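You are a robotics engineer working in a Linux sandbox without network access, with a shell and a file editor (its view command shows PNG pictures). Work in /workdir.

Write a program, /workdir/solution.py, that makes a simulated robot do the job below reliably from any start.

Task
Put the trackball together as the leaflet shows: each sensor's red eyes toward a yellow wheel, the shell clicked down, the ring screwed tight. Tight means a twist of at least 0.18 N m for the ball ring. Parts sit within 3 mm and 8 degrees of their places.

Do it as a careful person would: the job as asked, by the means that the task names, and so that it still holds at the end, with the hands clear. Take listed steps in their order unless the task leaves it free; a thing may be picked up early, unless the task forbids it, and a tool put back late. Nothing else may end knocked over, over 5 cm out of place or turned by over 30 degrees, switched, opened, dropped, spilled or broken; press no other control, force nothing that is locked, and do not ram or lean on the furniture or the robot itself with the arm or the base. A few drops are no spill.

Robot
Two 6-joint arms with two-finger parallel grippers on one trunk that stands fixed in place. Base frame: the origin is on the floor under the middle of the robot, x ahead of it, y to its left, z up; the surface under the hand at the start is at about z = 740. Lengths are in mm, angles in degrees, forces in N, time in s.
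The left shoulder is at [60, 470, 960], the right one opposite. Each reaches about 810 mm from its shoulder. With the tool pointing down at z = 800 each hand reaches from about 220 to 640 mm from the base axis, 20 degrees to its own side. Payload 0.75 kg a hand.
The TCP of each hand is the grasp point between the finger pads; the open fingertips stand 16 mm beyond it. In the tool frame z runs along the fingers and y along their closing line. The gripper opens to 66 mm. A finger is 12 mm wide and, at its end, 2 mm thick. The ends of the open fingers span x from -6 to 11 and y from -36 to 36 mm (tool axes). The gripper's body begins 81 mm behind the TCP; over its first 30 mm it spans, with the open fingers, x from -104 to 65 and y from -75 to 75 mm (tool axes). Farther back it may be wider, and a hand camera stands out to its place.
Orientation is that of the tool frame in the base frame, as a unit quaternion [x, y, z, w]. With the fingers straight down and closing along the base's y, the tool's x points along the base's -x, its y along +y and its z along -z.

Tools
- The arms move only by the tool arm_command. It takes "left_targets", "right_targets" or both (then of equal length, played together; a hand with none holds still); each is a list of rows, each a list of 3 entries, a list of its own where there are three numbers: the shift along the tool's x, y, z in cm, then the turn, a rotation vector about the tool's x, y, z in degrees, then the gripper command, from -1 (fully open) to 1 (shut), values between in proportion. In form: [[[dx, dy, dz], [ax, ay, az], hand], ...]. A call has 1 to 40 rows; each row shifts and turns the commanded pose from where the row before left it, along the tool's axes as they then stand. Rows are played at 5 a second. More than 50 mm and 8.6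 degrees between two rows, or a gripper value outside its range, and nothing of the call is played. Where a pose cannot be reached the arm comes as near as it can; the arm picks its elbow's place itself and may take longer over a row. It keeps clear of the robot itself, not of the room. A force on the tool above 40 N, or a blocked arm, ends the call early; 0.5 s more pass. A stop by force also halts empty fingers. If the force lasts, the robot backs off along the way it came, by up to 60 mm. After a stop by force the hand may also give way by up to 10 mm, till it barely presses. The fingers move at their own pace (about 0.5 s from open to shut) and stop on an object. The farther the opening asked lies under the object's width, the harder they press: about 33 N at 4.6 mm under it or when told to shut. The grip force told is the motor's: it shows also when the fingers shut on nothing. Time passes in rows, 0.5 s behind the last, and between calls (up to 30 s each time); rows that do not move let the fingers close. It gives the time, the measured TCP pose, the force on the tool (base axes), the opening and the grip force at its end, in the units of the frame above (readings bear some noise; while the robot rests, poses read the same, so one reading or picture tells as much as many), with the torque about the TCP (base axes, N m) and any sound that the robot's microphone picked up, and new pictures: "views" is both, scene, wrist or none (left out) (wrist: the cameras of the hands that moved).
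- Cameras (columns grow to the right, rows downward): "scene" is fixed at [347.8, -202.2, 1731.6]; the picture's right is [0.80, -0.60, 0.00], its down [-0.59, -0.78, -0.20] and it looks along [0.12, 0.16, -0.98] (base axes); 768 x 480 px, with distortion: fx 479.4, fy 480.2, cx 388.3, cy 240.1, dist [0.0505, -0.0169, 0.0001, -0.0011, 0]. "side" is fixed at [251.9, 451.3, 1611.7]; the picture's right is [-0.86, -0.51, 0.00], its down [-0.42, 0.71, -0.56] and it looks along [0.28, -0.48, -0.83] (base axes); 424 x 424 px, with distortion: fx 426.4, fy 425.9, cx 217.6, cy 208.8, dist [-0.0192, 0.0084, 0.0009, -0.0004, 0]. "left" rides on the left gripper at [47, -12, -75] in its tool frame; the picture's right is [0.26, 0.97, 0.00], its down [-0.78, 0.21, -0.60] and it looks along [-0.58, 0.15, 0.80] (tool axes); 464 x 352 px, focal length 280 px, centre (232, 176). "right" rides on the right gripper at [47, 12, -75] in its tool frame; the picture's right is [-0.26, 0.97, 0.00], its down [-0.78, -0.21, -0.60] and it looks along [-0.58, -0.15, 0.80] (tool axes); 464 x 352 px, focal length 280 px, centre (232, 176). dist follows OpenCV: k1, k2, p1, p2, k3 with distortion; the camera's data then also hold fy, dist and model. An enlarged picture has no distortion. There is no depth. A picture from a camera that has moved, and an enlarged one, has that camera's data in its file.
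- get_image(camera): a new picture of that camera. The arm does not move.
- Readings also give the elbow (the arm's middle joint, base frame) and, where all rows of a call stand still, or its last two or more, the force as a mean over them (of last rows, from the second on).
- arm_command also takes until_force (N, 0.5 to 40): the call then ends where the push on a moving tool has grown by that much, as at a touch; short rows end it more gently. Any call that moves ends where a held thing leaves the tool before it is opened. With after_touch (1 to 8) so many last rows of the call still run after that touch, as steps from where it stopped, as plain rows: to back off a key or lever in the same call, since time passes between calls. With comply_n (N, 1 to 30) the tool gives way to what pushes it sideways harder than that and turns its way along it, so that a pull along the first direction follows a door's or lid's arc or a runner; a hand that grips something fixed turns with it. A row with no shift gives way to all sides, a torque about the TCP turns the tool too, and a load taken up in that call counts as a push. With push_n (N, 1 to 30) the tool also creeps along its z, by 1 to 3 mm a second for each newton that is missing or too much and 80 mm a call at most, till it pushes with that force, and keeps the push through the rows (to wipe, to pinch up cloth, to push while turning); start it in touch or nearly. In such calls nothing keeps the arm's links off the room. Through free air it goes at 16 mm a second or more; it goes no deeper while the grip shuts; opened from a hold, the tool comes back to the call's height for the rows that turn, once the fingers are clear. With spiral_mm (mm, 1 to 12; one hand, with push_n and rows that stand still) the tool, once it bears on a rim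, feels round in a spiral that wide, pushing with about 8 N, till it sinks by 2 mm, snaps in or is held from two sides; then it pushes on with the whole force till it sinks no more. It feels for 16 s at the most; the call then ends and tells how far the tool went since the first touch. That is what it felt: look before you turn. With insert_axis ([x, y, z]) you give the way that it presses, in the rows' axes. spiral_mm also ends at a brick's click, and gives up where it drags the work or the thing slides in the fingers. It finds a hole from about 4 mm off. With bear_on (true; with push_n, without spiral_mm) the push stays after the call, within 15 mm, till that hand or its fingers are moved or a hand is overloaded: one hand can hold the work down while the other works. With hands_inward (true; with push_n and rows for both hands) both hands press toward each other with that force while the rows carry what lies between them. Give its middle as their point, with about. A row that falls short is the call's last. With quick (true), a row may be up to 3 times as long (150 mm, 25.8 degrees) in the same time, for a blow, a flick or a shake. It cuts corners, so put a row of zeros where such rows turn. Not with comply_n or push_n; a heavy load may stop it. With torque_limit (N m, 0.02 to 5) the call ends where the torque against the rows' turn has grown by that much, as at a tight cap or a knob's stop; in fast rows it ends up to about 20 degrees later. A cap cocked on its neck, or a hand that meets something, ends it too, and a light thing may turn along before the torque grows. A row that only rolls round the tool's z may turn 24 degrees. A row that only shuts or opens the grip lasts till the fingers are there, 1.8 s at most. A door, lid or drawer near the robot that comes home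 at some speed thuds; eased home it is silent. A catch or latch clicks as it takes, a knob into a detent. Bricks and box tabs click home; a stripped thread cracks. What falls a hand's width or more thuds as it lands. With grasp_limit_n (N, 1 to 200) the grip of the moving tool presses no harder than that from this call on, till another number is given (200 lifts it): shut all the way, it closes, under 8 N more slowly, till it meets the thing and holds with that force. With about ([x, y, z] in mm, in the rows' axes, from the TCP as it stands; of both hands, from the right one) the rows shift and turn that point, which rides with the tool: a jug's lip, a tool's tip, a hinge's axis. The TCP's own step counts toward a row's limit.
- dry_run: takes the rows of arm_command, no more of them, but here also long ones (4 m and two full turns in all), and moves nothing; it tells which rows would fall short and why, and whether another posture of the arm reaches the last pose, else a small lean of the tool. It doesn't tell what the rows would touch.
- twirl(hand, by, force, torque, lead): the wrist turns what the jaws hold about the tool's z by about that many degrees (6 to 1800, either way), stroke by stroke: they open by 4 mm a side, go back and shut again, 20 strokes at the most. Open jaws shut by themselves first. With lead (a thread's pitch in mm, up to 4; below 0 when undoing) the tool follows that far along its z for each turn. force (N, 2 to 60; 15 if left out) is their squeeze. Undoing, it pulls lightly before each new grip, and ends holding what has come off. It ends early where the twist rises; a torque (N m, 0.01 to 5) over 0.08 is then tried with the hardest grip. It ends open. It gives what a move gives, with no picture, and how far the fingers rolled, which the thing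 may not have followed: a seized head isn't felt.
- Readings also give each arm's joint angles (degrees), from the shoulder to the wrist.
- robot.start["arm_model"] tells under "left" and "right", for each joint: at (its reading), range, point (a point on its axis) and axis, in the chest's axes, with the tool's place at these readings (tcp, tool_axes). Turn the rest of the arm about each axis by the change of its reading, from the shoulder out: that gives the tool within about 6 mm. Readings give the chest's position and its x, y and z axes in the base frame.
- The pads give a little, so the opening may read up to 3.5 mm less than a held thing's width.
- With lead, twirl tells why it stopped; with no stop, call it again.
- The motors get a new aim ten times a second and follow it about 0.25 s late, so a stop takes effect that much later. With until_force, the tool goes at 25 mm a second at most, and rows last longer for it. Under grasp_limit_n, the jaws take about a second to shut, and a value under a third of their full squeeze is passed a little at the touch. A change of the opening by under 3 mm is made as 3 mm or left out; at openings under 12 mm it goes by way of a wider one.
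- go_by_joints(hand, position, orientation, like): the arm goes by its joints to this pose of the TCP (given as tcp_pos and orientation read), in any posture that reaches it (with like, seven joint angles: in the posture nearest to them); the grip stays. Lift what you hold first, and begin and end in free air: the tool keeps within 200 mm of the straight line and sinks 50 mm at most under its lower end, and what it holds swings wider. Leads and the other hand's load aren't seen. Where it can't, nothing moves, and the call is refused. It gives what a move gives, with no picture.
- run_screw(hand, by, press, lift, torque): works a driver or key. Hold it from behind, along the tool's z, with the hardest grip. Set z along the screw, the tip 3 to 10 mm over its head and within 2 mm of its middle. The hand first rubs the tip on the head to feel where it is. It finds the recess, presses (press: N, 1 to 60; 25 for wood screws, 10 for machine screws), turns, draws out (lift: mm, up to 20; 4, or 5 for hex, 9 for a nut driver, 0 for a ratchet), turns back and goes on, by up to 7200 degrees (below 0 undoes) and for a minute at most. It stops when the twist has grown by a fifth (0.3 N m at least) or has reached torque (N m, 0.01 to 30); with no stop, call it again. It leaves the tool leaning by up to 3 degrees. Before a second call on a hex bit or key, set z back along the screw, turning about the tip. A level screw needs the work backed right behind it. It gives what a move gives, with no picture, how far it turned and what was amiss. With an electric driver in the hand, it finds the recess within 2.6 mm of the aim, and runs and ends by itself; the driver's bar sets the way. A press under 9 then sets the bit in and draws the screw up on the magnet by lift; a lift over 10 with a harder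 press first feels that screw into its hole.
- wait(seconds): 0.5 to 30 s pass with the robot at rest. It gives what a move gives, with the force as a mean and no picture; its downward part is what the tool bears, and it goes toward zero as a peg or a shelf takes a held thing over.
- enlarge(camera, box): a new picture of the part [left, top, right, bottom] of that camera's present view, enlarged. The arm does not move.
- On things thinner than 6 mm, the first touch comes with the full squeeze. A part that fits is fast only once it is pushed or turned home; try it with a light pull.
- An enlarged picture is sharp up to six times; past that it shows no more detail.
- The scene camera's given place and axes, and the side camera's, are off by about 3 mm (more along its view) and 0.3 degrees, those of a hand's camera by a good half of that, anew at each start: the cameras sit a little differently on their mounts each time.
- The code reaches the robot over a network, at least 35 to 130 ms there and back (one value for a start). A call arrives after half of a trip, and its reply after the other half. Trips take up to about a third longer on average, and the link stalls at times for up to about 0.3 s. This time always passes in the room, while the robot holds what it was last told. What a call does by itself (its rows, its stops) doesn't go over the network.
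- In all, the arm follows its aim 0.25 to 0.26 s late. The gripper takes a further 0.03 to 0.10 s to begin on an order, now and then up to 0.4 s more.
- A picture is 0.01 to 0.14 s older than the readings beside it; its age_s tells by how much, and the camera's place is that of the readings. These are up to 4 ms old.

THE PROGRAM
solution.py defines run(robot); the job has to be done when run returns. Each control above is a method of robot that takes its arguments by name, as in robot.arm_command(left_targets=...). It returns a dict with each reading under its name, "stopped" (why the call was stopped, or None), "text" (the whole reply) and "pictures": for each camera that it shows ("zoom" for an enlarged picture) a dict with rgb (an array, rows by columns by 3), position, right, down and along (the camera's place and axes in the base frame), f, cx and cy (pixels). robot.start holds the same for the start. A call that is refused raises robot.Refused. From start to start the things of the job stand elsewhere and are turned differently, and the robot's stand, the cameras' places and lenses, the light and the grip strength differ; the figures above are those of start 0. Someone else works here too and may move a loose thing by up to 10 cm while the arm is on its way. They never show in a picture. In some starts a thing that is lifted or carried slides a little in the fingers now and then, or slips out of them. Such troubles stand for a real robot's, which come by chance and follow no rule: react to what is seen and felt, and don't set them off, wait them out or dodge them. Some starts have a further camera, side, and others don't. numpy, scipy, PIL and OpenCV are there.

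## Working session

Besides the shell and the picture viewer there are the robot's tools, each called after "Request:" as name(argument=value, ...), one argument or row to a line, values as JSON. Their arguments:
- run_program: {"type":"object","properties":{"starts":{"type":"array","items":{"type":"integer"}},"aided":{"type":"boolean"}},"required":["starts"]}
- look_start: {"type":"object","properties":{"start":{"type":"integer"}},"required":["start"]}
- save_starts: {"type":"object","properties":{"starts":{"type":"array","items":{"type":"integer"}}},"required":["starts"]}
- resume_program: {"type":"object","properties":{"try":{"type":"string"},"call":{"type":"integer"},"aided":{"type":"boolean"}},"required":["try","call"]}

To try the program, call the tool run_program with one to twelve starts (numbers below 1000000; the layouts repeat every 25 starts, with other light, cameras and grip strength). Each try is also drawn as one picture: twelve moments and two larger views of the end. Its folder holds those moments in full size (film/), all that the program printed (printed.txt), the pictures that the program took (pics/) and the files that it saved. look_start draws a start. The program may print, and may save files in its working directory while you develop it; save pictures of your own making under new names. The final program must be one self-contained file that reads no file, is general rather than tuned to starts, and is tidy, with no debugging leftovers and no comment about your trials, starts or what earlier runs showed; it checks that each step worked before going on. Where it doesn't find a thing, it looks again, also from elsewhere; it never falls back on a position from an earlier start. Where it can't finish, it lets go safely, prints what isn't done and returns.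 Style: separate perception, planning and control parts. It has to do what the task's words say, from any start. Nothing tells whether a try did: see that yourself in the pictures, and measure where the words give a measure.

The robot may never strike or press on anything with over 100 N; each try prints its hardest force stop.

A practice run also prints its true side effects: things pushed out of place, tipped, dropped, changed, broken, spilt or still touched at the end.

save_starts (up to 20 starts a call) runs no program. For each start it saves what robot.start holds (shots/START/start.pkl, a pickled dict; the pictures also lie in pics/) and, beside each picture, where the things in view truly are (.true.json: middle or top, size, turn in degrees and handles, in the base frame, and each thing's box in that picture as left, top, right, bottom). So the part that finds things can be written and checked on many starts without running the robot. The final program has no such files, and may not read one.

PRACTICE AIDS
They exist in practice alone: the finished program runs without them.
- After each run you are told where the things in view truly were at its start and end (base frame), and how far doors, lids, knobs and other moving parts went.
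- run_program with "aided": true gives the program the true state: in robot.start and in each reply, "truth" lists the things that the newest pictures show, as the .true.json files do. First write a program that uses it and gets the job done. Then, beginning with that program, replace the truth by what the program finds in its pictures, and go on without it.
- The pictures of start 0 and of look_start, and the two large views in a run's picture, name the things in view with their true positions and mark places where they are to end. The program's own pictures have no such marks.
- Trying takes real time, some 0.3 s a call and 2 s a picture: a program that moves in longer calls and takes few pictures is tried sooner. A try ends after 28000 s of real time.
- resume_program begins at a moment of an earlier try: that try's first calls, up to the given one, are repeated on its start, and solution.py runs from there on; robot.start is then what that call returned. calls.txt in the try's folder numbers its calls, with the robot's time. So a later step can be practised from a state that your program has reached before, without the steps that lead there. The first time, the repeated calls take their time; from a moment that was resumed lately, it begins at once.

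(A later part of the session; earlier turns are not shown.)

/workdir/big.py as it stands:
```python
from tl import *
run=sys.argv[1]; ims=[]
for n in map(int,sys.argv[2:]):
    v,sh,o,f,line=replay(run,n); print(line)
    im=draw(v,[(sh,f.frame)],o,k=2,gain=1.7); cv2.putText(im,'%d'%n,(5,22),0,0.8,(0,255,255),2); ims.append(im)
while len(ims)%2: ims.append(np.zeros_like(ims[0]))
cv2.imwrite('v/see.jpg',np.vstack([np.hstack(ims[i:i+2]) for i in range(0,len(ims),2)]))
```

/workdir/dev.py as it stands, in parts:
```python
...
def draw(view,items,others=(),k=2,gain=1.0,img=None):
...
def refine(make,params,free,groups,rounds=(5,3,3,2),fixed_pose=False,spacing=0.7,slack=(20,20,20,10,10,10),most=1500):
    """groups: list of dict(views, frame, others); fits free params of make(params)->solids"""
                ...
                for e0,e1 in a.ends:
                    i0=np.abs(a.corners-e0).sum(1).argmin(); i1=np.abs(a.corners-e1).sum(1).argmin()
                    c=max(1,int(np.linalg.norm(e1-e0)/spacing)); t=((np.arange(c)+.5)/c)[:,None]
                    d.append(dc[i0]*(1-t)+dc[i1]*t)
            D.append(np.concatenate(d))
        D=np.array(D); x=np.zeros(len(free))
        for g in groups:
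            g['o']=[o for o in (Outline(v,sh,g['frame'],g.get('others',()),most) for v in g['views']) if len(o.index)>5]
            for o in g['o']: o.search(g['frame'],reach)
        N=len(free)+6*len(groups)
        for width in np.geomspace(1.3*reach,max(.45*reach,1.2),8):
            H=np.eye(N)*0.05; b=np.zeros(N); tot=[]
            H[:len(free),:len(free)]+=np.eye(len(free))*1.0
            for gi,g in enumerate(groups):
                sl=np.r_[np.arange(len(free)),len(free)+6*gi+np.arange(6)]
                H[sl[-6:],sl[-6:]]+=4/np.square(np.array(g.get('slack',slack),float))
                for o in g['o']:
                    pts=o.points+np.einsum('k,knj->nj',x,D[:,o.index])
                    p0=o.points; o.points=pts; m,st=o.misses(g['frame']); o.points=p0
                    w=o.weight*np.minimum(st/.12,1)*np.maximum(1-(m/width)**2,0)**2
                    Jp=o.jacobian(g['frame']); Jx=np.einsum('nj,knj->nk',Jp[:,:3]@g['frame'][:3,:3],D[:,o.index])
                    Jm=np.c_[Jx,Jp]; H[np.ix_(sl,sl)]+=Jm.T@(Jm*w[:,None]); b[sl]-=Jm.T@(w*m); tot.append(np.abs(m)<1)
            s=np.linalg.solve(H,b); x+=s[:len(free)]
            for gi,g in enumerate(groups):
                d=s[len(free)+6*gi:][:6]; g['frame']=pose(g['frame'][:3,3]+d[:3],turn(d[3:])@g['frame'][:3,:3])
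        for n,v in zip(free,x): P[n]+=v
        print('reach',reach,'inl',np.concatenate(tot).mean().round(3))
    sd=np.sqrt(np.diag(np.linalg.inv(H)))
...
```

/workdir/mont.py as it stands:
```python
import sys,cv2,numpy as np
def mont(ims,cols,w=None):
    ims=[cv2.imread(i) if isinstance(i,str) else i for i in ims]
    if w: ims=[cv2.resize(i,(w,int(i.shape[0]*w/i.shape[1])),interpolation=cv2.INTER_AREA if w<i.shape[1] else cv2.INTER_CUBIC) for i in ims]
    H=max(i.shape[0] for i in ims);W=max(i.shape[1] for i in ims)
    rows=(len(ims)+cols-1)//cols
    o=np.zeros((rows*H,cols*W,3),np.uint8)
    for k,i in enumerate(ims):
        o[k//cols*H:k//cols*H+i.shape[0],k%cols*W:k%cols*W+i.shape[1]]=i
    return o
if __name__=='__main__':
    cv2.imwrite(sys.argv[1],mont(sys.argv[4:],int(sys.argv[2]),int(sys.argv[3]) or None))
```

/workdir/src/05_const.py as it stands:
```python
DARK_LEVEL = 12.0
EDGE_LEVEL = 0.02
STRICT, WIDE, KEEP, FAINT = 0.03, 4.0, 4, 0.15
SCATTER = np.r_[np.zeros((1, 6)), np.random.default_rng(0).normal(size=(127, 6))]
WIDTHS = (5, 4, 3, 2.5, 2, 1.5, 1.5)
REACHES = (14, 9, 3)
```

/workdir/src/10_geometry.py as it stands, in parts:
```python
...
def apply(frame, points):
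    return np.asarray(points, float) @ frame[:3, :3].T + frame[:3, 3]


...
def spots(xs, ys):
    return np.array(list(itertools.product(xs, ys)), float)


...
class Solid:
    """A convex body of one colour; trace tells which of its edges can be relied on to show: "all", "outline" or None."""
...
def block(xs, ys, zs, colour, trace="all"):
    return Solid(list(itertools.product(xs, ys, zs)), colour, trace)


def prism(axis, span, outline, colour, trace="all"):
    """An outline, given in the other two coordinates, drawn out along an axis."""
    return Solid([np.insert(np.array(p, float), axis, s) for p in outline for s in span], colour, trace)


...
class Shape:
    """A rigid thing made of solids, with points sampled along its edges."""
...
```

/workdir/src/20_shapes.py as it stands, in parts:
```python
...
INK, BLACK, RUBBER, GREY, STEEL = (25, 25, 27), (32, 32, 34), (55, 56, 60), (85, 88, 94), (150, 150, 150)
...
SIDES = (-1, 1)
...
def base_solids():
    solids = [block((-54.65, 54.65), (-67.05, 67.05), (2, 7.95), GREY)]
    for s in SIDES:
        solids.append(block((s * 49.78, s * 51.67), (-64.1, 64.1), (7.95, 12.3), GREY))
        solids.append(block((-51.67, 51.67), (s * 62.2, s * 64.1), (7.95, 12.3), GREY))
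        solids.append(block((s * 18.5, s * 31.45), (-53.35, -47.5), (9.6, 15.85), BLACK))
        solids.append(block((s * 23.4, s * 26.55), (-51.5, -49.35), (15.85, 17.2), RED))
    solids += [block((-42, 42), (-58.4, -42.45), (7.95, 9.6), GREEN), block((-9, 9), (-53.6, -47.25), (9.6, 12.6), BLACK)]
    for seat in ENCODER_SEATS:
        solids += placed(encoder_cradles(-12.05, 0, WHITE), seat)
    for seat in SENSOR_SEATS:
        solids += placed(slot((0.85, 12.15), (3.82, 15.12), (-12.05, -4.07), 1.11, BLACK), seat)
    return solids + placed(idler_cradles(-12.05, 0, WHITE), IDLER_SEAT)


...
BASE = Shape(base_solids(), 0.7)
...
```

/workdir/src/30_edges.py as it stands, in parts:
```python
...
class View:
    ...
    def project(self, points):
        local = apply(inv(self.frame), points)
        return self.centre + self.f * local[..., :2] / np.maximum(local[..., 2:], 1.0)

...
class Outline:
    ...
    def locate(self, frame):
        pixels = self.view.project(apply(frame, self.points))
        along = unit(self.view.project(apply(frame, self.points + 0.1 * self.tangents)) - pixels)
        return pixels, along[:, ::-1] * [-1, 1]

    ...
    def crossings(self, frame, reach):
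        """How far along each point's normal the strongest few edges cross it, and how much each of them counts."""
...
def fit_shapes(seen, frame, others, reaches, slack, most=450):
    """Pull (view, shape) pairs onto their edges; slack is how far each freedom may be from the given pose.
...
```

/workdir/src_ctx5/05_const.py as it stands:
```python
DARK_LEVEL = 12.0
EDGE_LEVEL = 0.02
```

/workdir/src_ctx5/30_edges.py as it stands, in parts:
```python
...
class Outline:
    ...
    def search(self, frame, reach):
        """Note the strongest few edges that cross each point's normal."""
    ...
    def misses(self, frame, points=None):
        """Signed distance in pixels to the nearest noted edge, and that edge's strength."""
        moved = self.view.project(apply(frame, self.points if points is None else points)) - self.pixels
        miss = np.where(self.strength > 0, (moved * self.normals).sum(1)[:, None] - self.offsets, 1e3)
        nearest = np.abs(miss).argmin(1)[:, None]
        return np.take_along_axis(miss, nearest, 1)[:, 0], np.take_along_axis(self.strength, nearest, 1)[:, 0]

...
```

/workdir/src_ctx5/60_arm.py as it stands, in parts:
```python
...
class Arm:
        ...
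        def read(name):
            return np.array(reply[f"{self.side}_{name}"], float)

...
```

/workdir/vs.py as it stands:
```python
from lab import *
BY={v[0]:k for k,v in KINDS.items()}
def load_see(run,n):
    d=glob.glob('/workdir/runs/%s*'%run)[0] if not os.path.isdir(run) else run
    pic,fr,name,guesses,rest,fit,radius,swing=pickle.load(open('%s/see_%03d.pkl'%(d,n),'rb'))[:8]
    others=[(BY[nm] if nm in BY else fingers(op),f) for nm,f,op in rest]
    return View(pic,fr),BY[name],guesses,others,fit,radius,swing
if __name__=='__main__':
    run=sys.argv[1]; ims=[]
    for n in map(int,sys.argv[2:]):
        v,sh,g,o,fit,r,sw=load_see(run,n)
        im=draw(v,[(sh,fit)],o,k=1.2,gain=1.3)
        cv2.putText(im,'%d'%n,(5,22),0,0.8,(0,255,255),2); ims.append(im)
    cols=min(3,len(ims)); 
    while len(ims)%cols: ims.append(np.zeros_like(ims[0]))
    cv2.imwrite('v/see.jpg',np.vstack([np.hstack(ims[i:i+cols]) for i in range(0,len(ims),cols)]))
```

View /workdir/v/see.jpg

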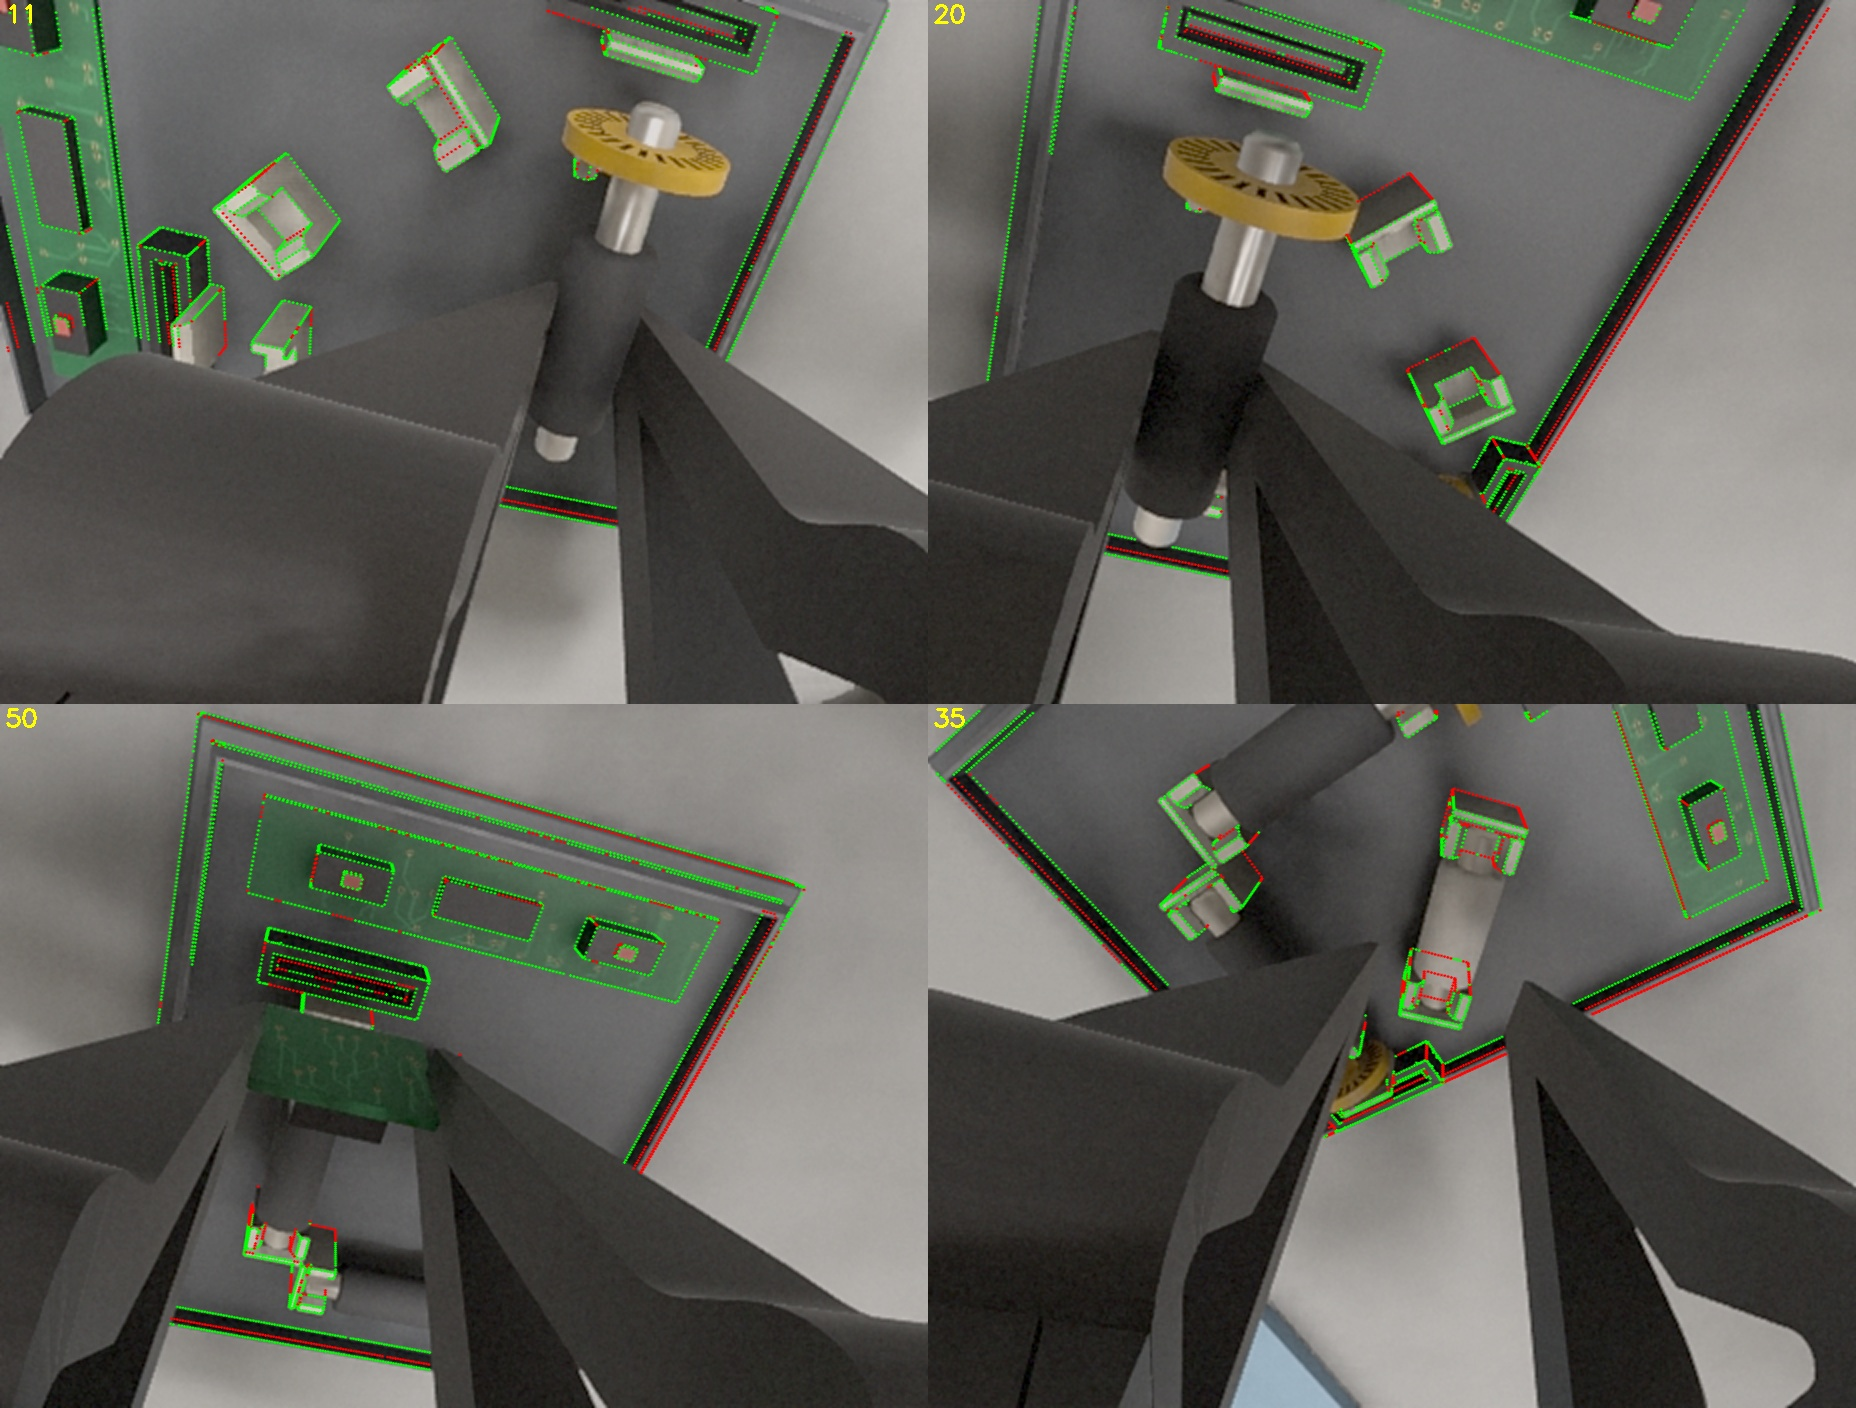

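```bash
cd /workdir; python - <<'EOF'
p='dev.py'; s=open(p).read()
s=s.replace("for o in g['o']: o.search(g['frame'],reach)","""for o in g['o']:
                o.offs,o.wts=o.crossings(g['frame'],reach); o.pix,o.nrm=o.locate(g['frame'])""")
s=s.replace("""p0=o.points; o.points=pts; m,st=o.misses(g['frame']); o.points=p0
                    w=o.weight*np.minimum(st/.12,1)*""","""m=((o.view.project(apply(g['frame'],pts))-o.pix)*o.nrm).sum(1)[:,None]-o.offs; k=np.abs(m).argmin(1); m=m[np.arange(len(m)),k]
                    w=o.wts[np.arange(len(m)),k]*""")
open(p,'w').write(s)
EOF
cat > fb3.py <<'EOF'
from vs import *
import inspect
def groups(run,ns):
    G=[]
    for n in ns:
        v,sh,g,o,fit,r,sw=load_see(run,n); G.append(dict(views=[v],frame=locate(v,sh,[fit],o,r),others=o,n=n,g0=g[0],f0=fit))
    return G
REST=[s for s in BASE.solids if tuple(s.colour)!=GREY]
def base(P):
    c=P['c']; k=P['k']
    solids=[Solid([(sx*(P['px']-d),sy*(P['py']-d),z) for sx in SIDES for sy in SIDES for d,z in ((P['kb'],P['zb']),(0,P['zb']+P['kb']),(0,7.95-k),(k,7.95))],GREY)]
    for s in SIDES:
        for axis,i,o,L in ((1,P['ix'],P['ox'],P['oy']),(0,P['iy'],P['oy'],P['ox'])):
            solids.append(prism(axis,(-L,L),[(s*i,7.95),(s*o,7.95),(s*o,P['top']-c),(s*(o-c),P['top']),(s*(i+P['ci']),P['top']),(s*i,P['top']-P['ci'])],GREY))
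    return solids+REST
if __name__=='__main__':
  for top in (14.5,16):
    G=groups('038',[1,2,4,10,11,13,20,21,23,32,33,41,42,50,51,55,61,63,73,75,79,81,87,91,92])
    P=refine(base,dict(px=54.8,py=67.3,k=.6,kb=.6,zb=1.4,ix=49.8,iy=62.2,ox=51.8,oy=64.2,top=top,c=.3,ci=.3),['px','py','k','zb','ix','iy','ox','oy','top','c','ci'],G,rounds=(5,4,3,2),spacing=.7,most=900)
  ims=[draw(g['views'][0],[(Shape(base(P),.7),g['frame'])],g['others'],k=2,gain=1.7) for g in G if g['n'] in (11,20,50,91)]
  cv2.imwrite('v/see.jpg',np.vstack([np.hstack(ims[:2]),np.hstack(ims[2:])]))
EOF
python fb3.py
```

```text
reach 5 inl 0.787
reach 4 inl 0.804
reach 3 inl 0.796
reach 2 inl 0.793
px=54.66(0.02), py=67.06(0.02), k=0.08(0.02), zb=1.20(0.15), ix=49.73(0.02), iy=62.20(0.02), ox=51.62(0.02), oy=64.07(0.03), top=14.02(0.03), c=2.17(0.02), ci=-0.27(0.02)
reach 5 inl 0.742
reach 4 inl 0.782
reach 3 inl 0.793
reach 2 inl 0.795
px=54.69(0.02), py=67.11(0.02), k=0.11(0.02), zb=1.03(0.15), ix=49.54(0.02), iy=62.07(0.02), ox=51.60(0.02), oy=64.29(0.03), top=13.83(0.03), c=2.31(0.03), ci=-0.02(0.02)
```

View /workdir/v/see.jpg

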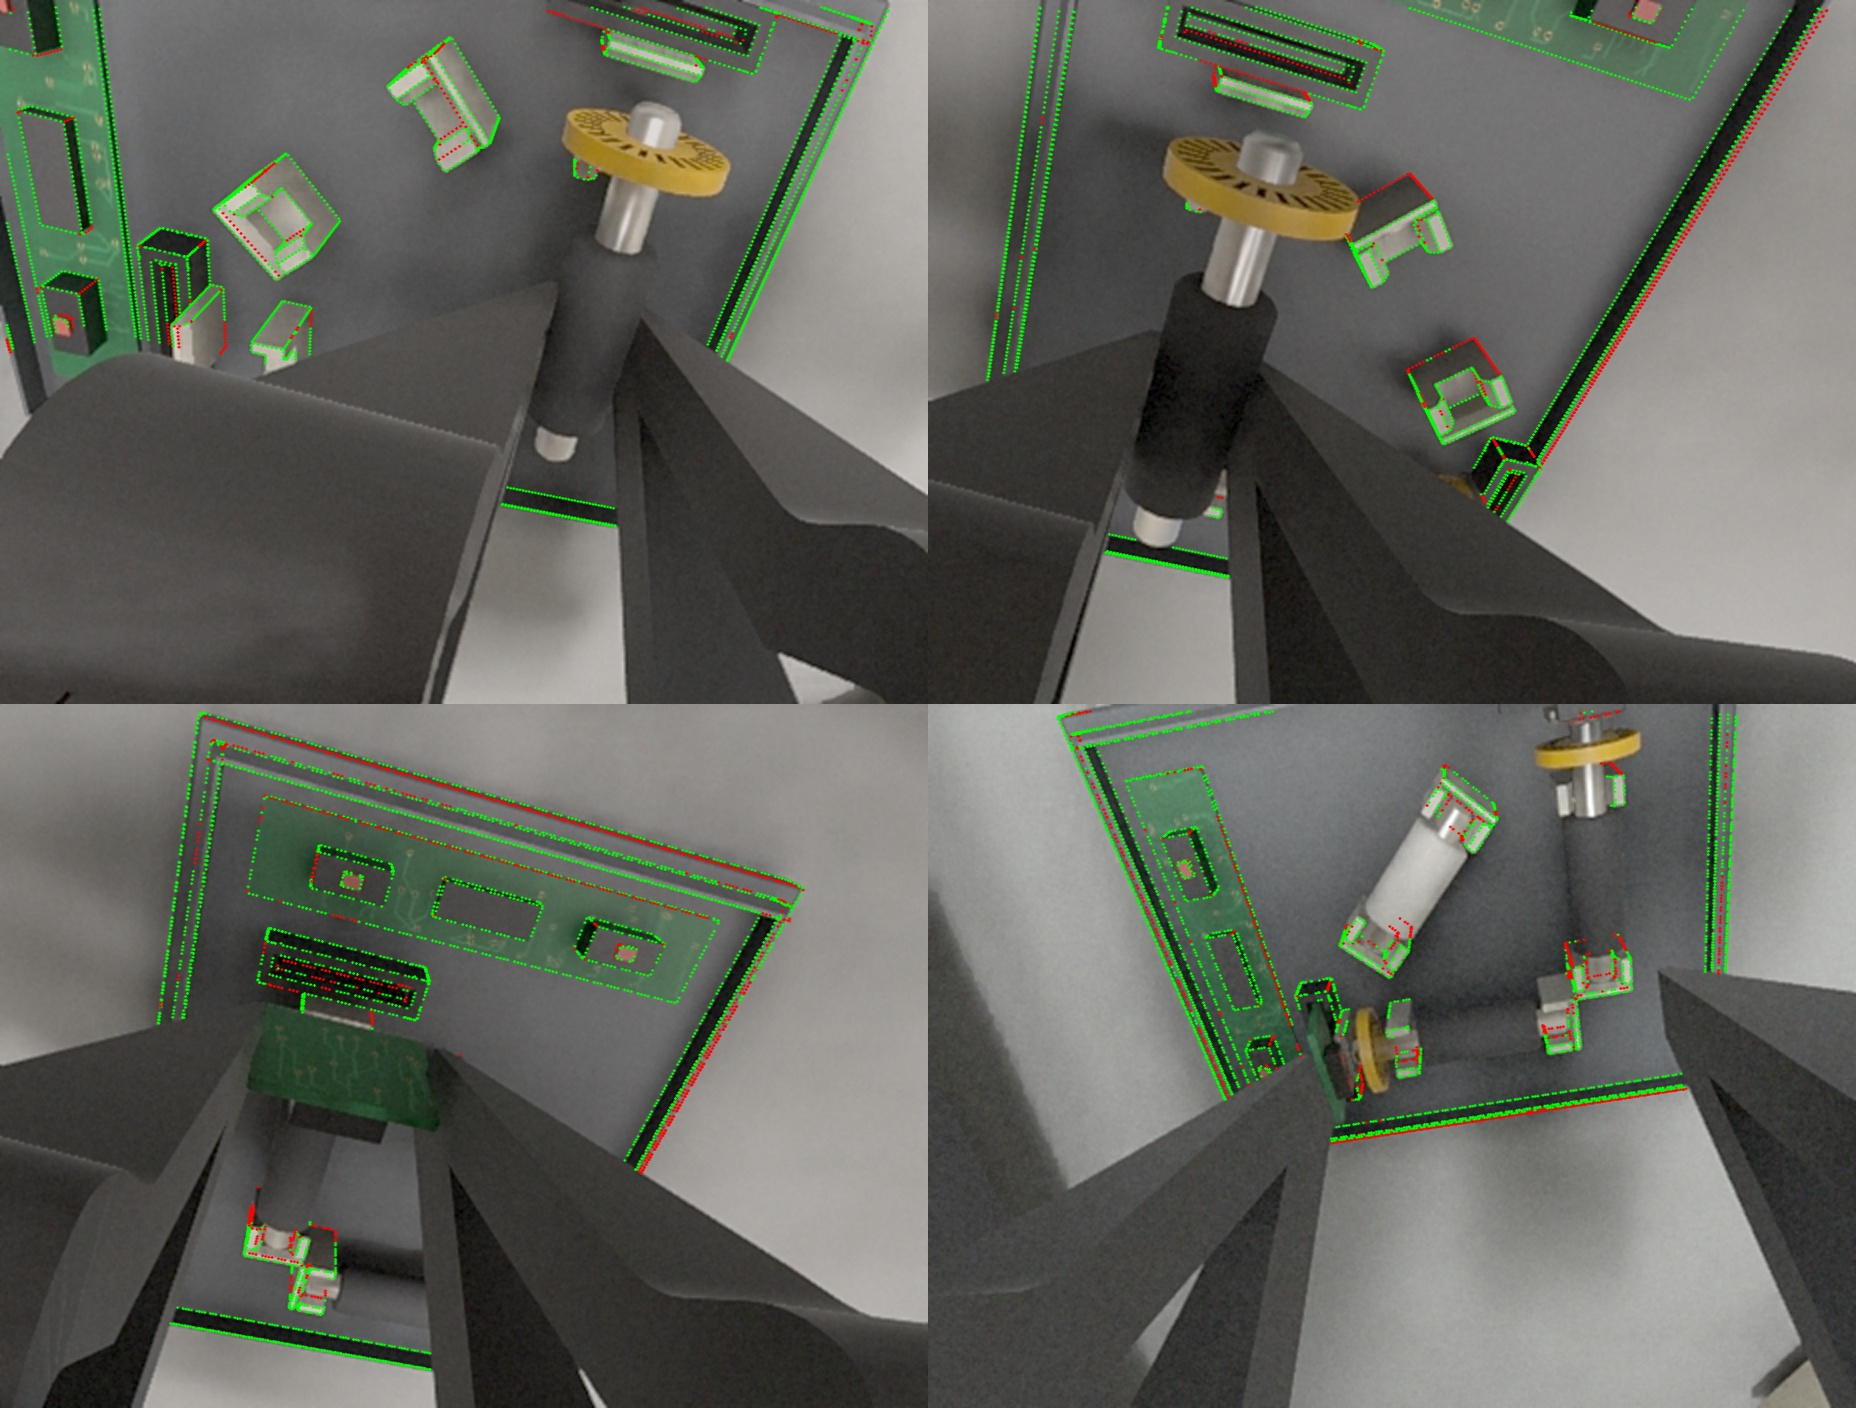

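```bash
cd /workdir; python - <<'EOF'
s=open('fb3.py').read()
s=s.replace("(k,7.95))],GREY)]","(k,7.95))],GREY,'outline')]")
s=s.replace("(s*(o-c),P['top']),(s*(i+P['ci']),P['top']),(s*i,P['top']-P['ci'])]","(s*i,P['top'])]")
s=s.replace("for top in (14.5,16):","for k in (0.8,1.6):")
s=s.replace("dict(px=54.8,py=67.3,k=.6,kb=.6,zb=1.4,ix=49.8,iy=62.2,ox=51.8,oy=64.2,top=top,c=.3,ci=.3),['px','py','k','zb','ix','iy','ox','oy','top','c','ci']","dict(px=55,py=67.5,k=k,kb=k,zb=0,ix=49.73,iy=62.2,ox=51.65,oy=64.1,top=14,c=2),['px','py','k','kb','ix','iy','ox','oy','top','c']")
open('fb3.py','w').write(s)
EOF
python fb3.py
```

```text
reach 5 inl 0.805
reach 4 inl 0.814
reach 3 inl 0.813
reach 2 inl 0.809
px=55.10(0.03), py=67.50(0.03), k=1.75(0.07), kb=3.23(0.17), ix=49.54(0.02), iy=62.07(0.02), ox=51.79(0.03), oy=64.25(0.03), top=13.71(0.03), c=3.17(0.06)
reach 5 inl 0.822
reach 4 inl 0.803
reach 3 inl 0.798
reach 2 inl 0.8
px=54.99(0.03), py=67.40(0.03), k=1.20(0.06), kb=2.72(0.17), ix=49.55(0.02), iy=62.11(0.02), ox=51.79(0.03), oy=64.21(0.03), top=13.70(0.03), c=3.59(0.07)
```

```bash
cd /workdir; python - <<'EOF'
from vs import *
ims=[]
for n,box in ((50,(110,0,190,60)),(50,(350,70,430,130)),(11,(370,0,450,60)),(91,(50,0,130,60)),(35,(0,0,80,60)),(35,(384,60,464,120))):
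    v,sh,g,o,fit,r,sw=load_see('038',n)
    im=(255*(v.rgb[...,::-1]/255.)**.6).astype(np.uint8)
    ims.append(cv2.resize(im[box[1]:box[3],box[0]:box[2]],(560,420),interpolation=cv2.INTER_CUBIC))
cv2.imwrite('v/see.jpg',np.vstack([np.hstack(ims[:3]),np.hstack(ims[3:])]))
EOF
```

```text
(no output)
```

View /workdir/v/see.jpg

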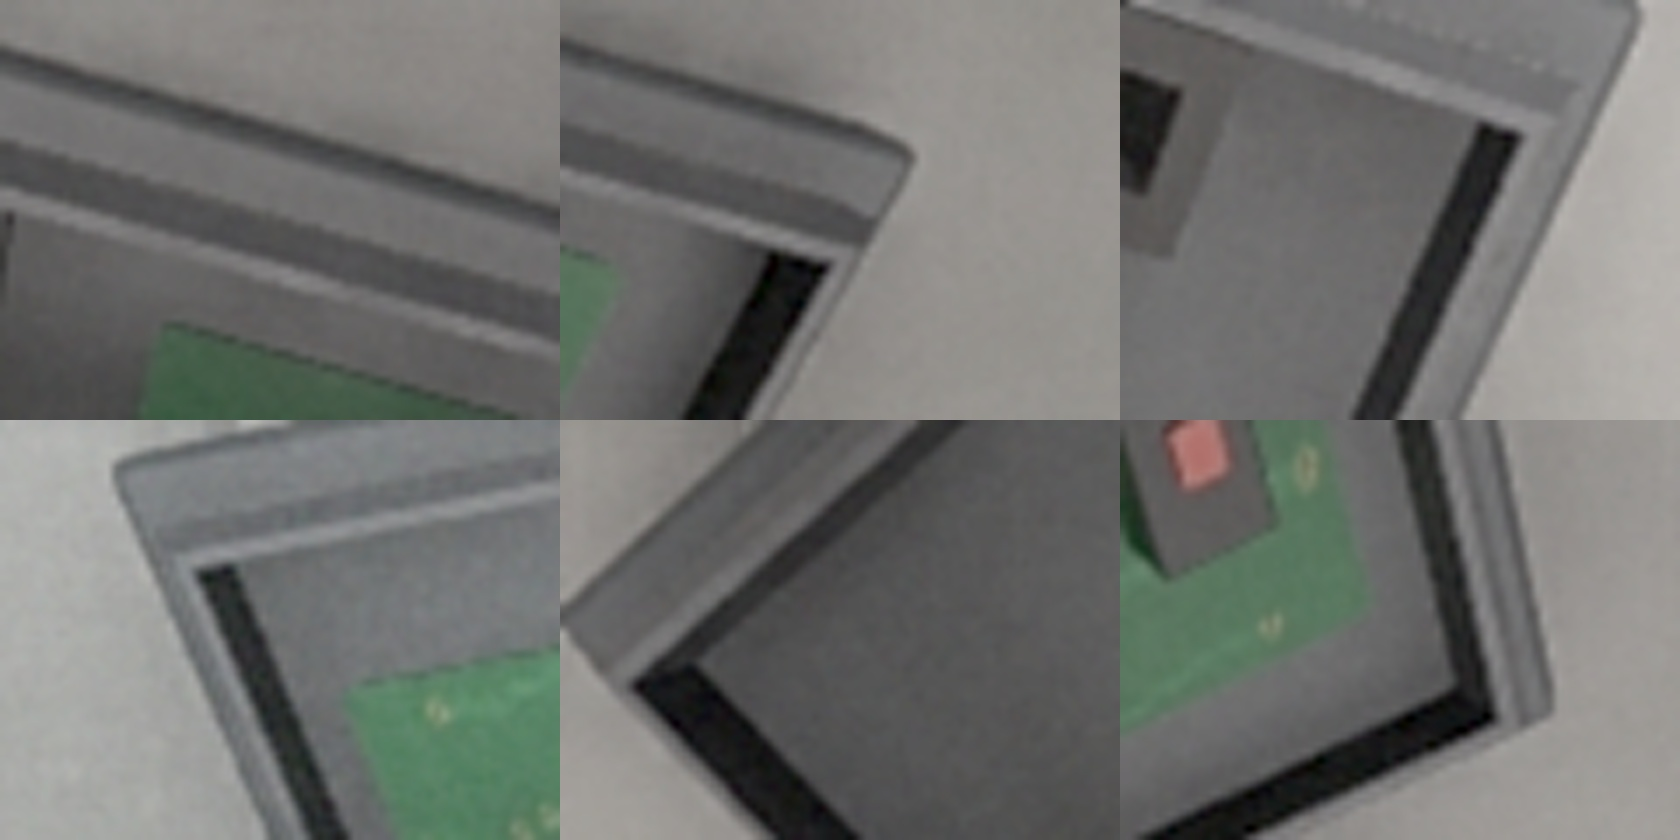

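```bash
cd /workdir; python - <<'EOF'
s=open('fb3.py').read()
s=s.replace("(s*i,P['top'])]","(s*(i+P['fw']),P['top']),(s*i,P['top'])]").replace("prism(axis,(-L,L),","prism(axis,(-L+1,L-1),")
s=s.replace("for k in (0.8,1.6):","for k in (1.2,):").replace("top=14,c=2)","top=14,c=2.4,fw=.8)").replace("'top','c']","'top','c','fw']").replace("kb=k,","kb=2,")
open('fb3.py','w').write(s)
EOF
python fb3.py
```

```text
reach 5 inl 0.831
reach 4 inl 0.814
reach 3 inl 0.827
reach 2 inl 0.833
px=54.99(0.03), py=67.41(0.03), k=1.18(0.07), kb=2.66(0.17), ix=49.55(0.01), iy=62.08(0.02), ox=51.88(0.04), oy=64.07(0.04), top=13.72(0.02), c=7.02(0.15), fw=-0.03(0.01)
```

```bash
cd /workdir; cat > fb4.py <<'EOF'
from fb3 import *
G=groups('038',[1,2,4,10,11,13,20,21,23,32,33,41,42,50,51,55,61,63,73,75,79,81,87,91,92])
P0=dict(px=55,py=67.42,k=1.2,kb=2,zb=0,ix=49.65,iy=62.15,ox=51.7,oy=64.15,top=13.9,c=2.4,fw=.8)
def sc(P):
    sh=Shape(base(P),.7); F=[fit_shapes([(g['views'][0],sh)],g['frame'],g['others'],(6,3,3),(8,8,8,8,8,8)) for g in G]
    return np.mean([f.score for f in F]),np.min([f.score for f in F])
print(sc(P0))
for k,vs in dict(fw=(.02,.4,.6,1.0),top=(13.7,14.1),c=(1.2,2,3,4),k=(.8,1.6),kb=(1.2,3),ox=(51.5,51.9),oy=(63.95,64.35),ix=(49.5,49.8),iy=(62,62.3)).items():
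    print(k,[(v,round(sc({**P0,k:v})[0],3)) for v in vs],flush=True)
EOF
python fb4.py | sed 's/np.float64//g'
```

```text
((0.763158510328925), (0.6886930983847284))
fw [(0.02, (0.823)), (0.4, (0.772)), (0.6, (0.769)), (1.0, (0.763))]
top [(13.7, (0.775)), (14.1, (0.754))]
c [(1.2, (0.728)), (2, (0.763)), (3, (0.763)), (4, (0.769))]
k [(0.8, (0.764)), (1.6, (0.757))]
kb [(1.2, (0.754)), (3, (0.769))]
ox [(51.5, (0.766)), (51.9, (0.761))]
oy [(63.95, (0.763)), (64.35, (0.759))]
ix [(49.5, (0.763)), (49.8, (0.764))]
iy [(62, (0.761)), (62.3, (0.76))]
```

```bash
cd /workdir; python - <<'EOF'
p='src/20_shapes.py'; s=open(p).read()
s=s.replace('''    solids = [block((-54.65, 54.65), (-67.05, 67.05), (2, 7.95), GREY)]
''','''    plate = [(*corner, z) for inset, z in ((2.6, 0), (0, 2.6), (0, 6.75), (1.2, 7.95)) for corner in spots(SIDES, SIDES) * (55 - inset, 67.4 - inset)]
    solids = [Solid(plate, GREY, "outline")]
''').replace('''        solids.append(block((s * 49.78, s * 51.67), (-64.1, 64.1), (7.95, 12.3), GREY))
        solids.append(block((-51.67, 51.67), (s * 62.2, s * 64.1), (7.95, 12.3), GREY))
''','''        solids.append(prism(1, (-63.1, 63.1), [(s * 49.55, 7.95), (s * 51.85, 7.95), (s * 49.55, 13.75)], GREY))
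        solids.append(prism(0, (-50.8, 50.8), [(s * 62.08, 7.95), (s * 64.15, 7.95), (s * 62.08, 13.75)], GREY))
''')
open(p,'w').write(s)
EOF
sed -i 's/REACHES = .*/REACHES = (18, 11, 6, 3)/' src/05_const.py
export OMP_NUM_THREADS=1 OPENBLAS_NUM_THREADS=1; python rb.py 038 base,shell,sen; python tl.py 038 > v/tl.txt; grep -e NONE -e ' r28' -e ' r8 ' v/tl.txt | cut -c1-85; grep ' base' v/tl.txt | awk '{print $4}' | sort | tr '\n' ' '; python big.py 038 93 95 113 117 >/dev/null
```

```text
base [G] n 136 bad 0.00 med d 0.01 a 0.01 t 0.18 bad: 
shell [G] n 56 bad 0.02 med d 0.01 a 0.01 t 0.18 bad: 95(1.3 1.5 0.62/0.75)
sen [G] n 64 bad 0.00 med d 0.04 a 0.08 t 0.16 bad: 
  1 base     r28 s0.85 l0.92 /2 n377 new (1.65 1.89 -0.18 | -2.4 -2.0 2.0)  vs old (0
  4 base     r28 s0.79 l1.00 /3 n354 new (0.88 3.81 -0.77 | -0.2 -0.5 -0.2)  vs old (
 14 encoder  r8  s0.80 l0.79 /1 n321 new (-0.08 0.32 -0.59 | -0.0 -0.7 -0.0)  vs old 
 16 shell ho r16 s0.00 l0.00 /1 n  0 new (0.00 0.00 0.00 | 0.0 0.0 0.0)  vs old (0.00
 26 encoder  r8  s0.88 l0.87 /1 n358 new (0.32 0.19 -0.41 | -0.0 -0.8 -0.3)  vs old (
 28 shell ho r16 s0.00 l0.00 /1 n  0 new (0.00 0.00 0.00 | 0.0 0.0 0.0)  vs old (0.00
 36 idler ro r8  s0.99 l0.94 /4 n169 new (-0.06 -0.14 -0.25 | -0.0 1.0 -0.1)  vs old 
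 45 sensor   r8  s0.90 l0.94 /5 n273 new (0.15 0.15 -0.14 | -0.2 1.9 -0.1)  vs old (0
 54 sensor   r8  s0.86 l0.92 /5 n303 new (0.62 0.28 -0.57 | 0.2 3.1 -0.0)  vs old (-0
 56 encoder  r8  s0.92 l0.52 /1 n411 new (0.39 0.33 0.83 | 0.0 0.2 0.1)  vs old (-0.4
 57 encoder  r8  s0.91 l0.74 /1 n413 new (0.53 -0.54 0.33 | 0.0 -0.7 0.0)  vs old (0.
 58 idler ro r8  s0.98 l0.97 /4 n187 new (0.11 0.60 0.20 | -0.0 1.1 0.1)  vs old (-1.
 59 sensor   r8  s0.61 l0.67 /5 n262 new (0.24 1.90 8.72 | 0.1 19.0 0.1)  vs old (-0.
 60 sensor   r8  s0.91 l0.97 /5 n120 new (-0.43 -1.29 5.75 | -5.3 6.1 -0.9)  vs old (
 62 idler ro r8  s0.99 l0.95 /2 n196 new (-0.03 -0.08 -0.17 | -0.0 0.5 0.1)  vs old (
 64 sensor   r8  s0.78 l0.89 /5 n273 new (0.83 -3.28 10.19 | 0.8 1.2 -0.1)  vs old (0
 67 base     r28 s0.74 l0.96 /4 n339 new (-1.18 2.97 0.02 | 0.1 0.0 0.3)  vs old (0.1
 68 sensor   r8  s0.81 l0.88 /5 n344 new (0.82 -3.08 7.89 | 1.0 1.6 0.3)  vs old (4.4
 78 sensor   r8  s0.76 l0.64 /5 n283 new (0.29 0.08 -0.99 | 0.1 -0.5 0.1)  vs old (0.
 80 sensor   r8  s0.94 l0.96 /5 n273 new (0.44 0.03 0.09 | -0.3 3.2 -0.1)  vs old (0.
 82 encoder  r8  s0.92 l0.52 /1 n413 new (-0.10 0.14 0.27 | -0.0 0.2 0.2)  vs old (-0
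 83 encoder  r8  s0.88 l0.74 /1 n379 new (0.42 -0.00 -0.32 | -0.0 -0.8 -0.0)  vs old 
 84 idler ro r8  s0.98 l0.97 /4 n169 new (-0.14 0.18 -0.55 | 0.0 1.2 0.3)  vs old (-1
 85 sensor   r8  s0.76 l0.66 /5 n320 new (-2.15 -2.29 3.29 | -3.5 17.6 1.0)  vs old (
 86 sensor   r8  s0.92 l0.98 /5 n123 new (1.38 -0.21 0.70 | -1.7 -0.3 -0.1)  vs old (
 88 sensor   r8  s0.75 l0.83 /5 n311 new (0.51 -3.51 9.65 | -1.1 0.3 0.4)  vs old (0.
 90 sensor   r8  s0.93 l0.95 /5 n285 new (0.54 0.07 -0.00 | 0.0 2.7 0.1)  vs old (0.1
 91 base     r28 s0.76 l0.97 /2 n345 new (5.23 -0.20 -0.70 | -2.3 1.5 -5.8)  vs old (
106 ball     r8  s1.00 l0.89 /3 n 39 new (0.13 0.08 -0.11 | 0.0 0.0 -0.0)  vs old (0.
107 roller h r16 s0.00 l0.00 /1 n  0 new (0.00 0.00 0.00 | 0.0 0.0 0.0)  vs old (0.00
116 ring     r8  s0.80 l0.88 /4 n198 new (0.32 0.05 0.27 | -0.4 -0.2 0.0)  vs old (0.
118 ring     r8  s0.85 l0.87 /4 n200 new (-0.20 -0.51 0.93 | -0.7 0.6 -0.0)  vs old (
120 ring     r8  s0.83 l0.90 /4 n201 new (0.16 0.16 -1.58 | -0.4 0.8 -0.0)  vs old (-
122 ring     r8  s0.84 l0.87 /4 n206 new (0.00 -0.35 -2.50 | -0.5 -0.1 -0.0)  vs old 
s0.73 s0.73 s0.74 s0.74 s0.74 s0.75 s0.76 s0.76 s0.77 s0.77 s0.78 s0.78 s0.78 s0.78 s0.79 s0.80 s0.80 s0.81 s0.81 s0.82 s0.82 s0.82 s0.83 s0.83 s0.84 s0.84 s0.85 s0.85 s0.85 s0.85 s0.85 s0.87 s0.87 s0.88 
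```

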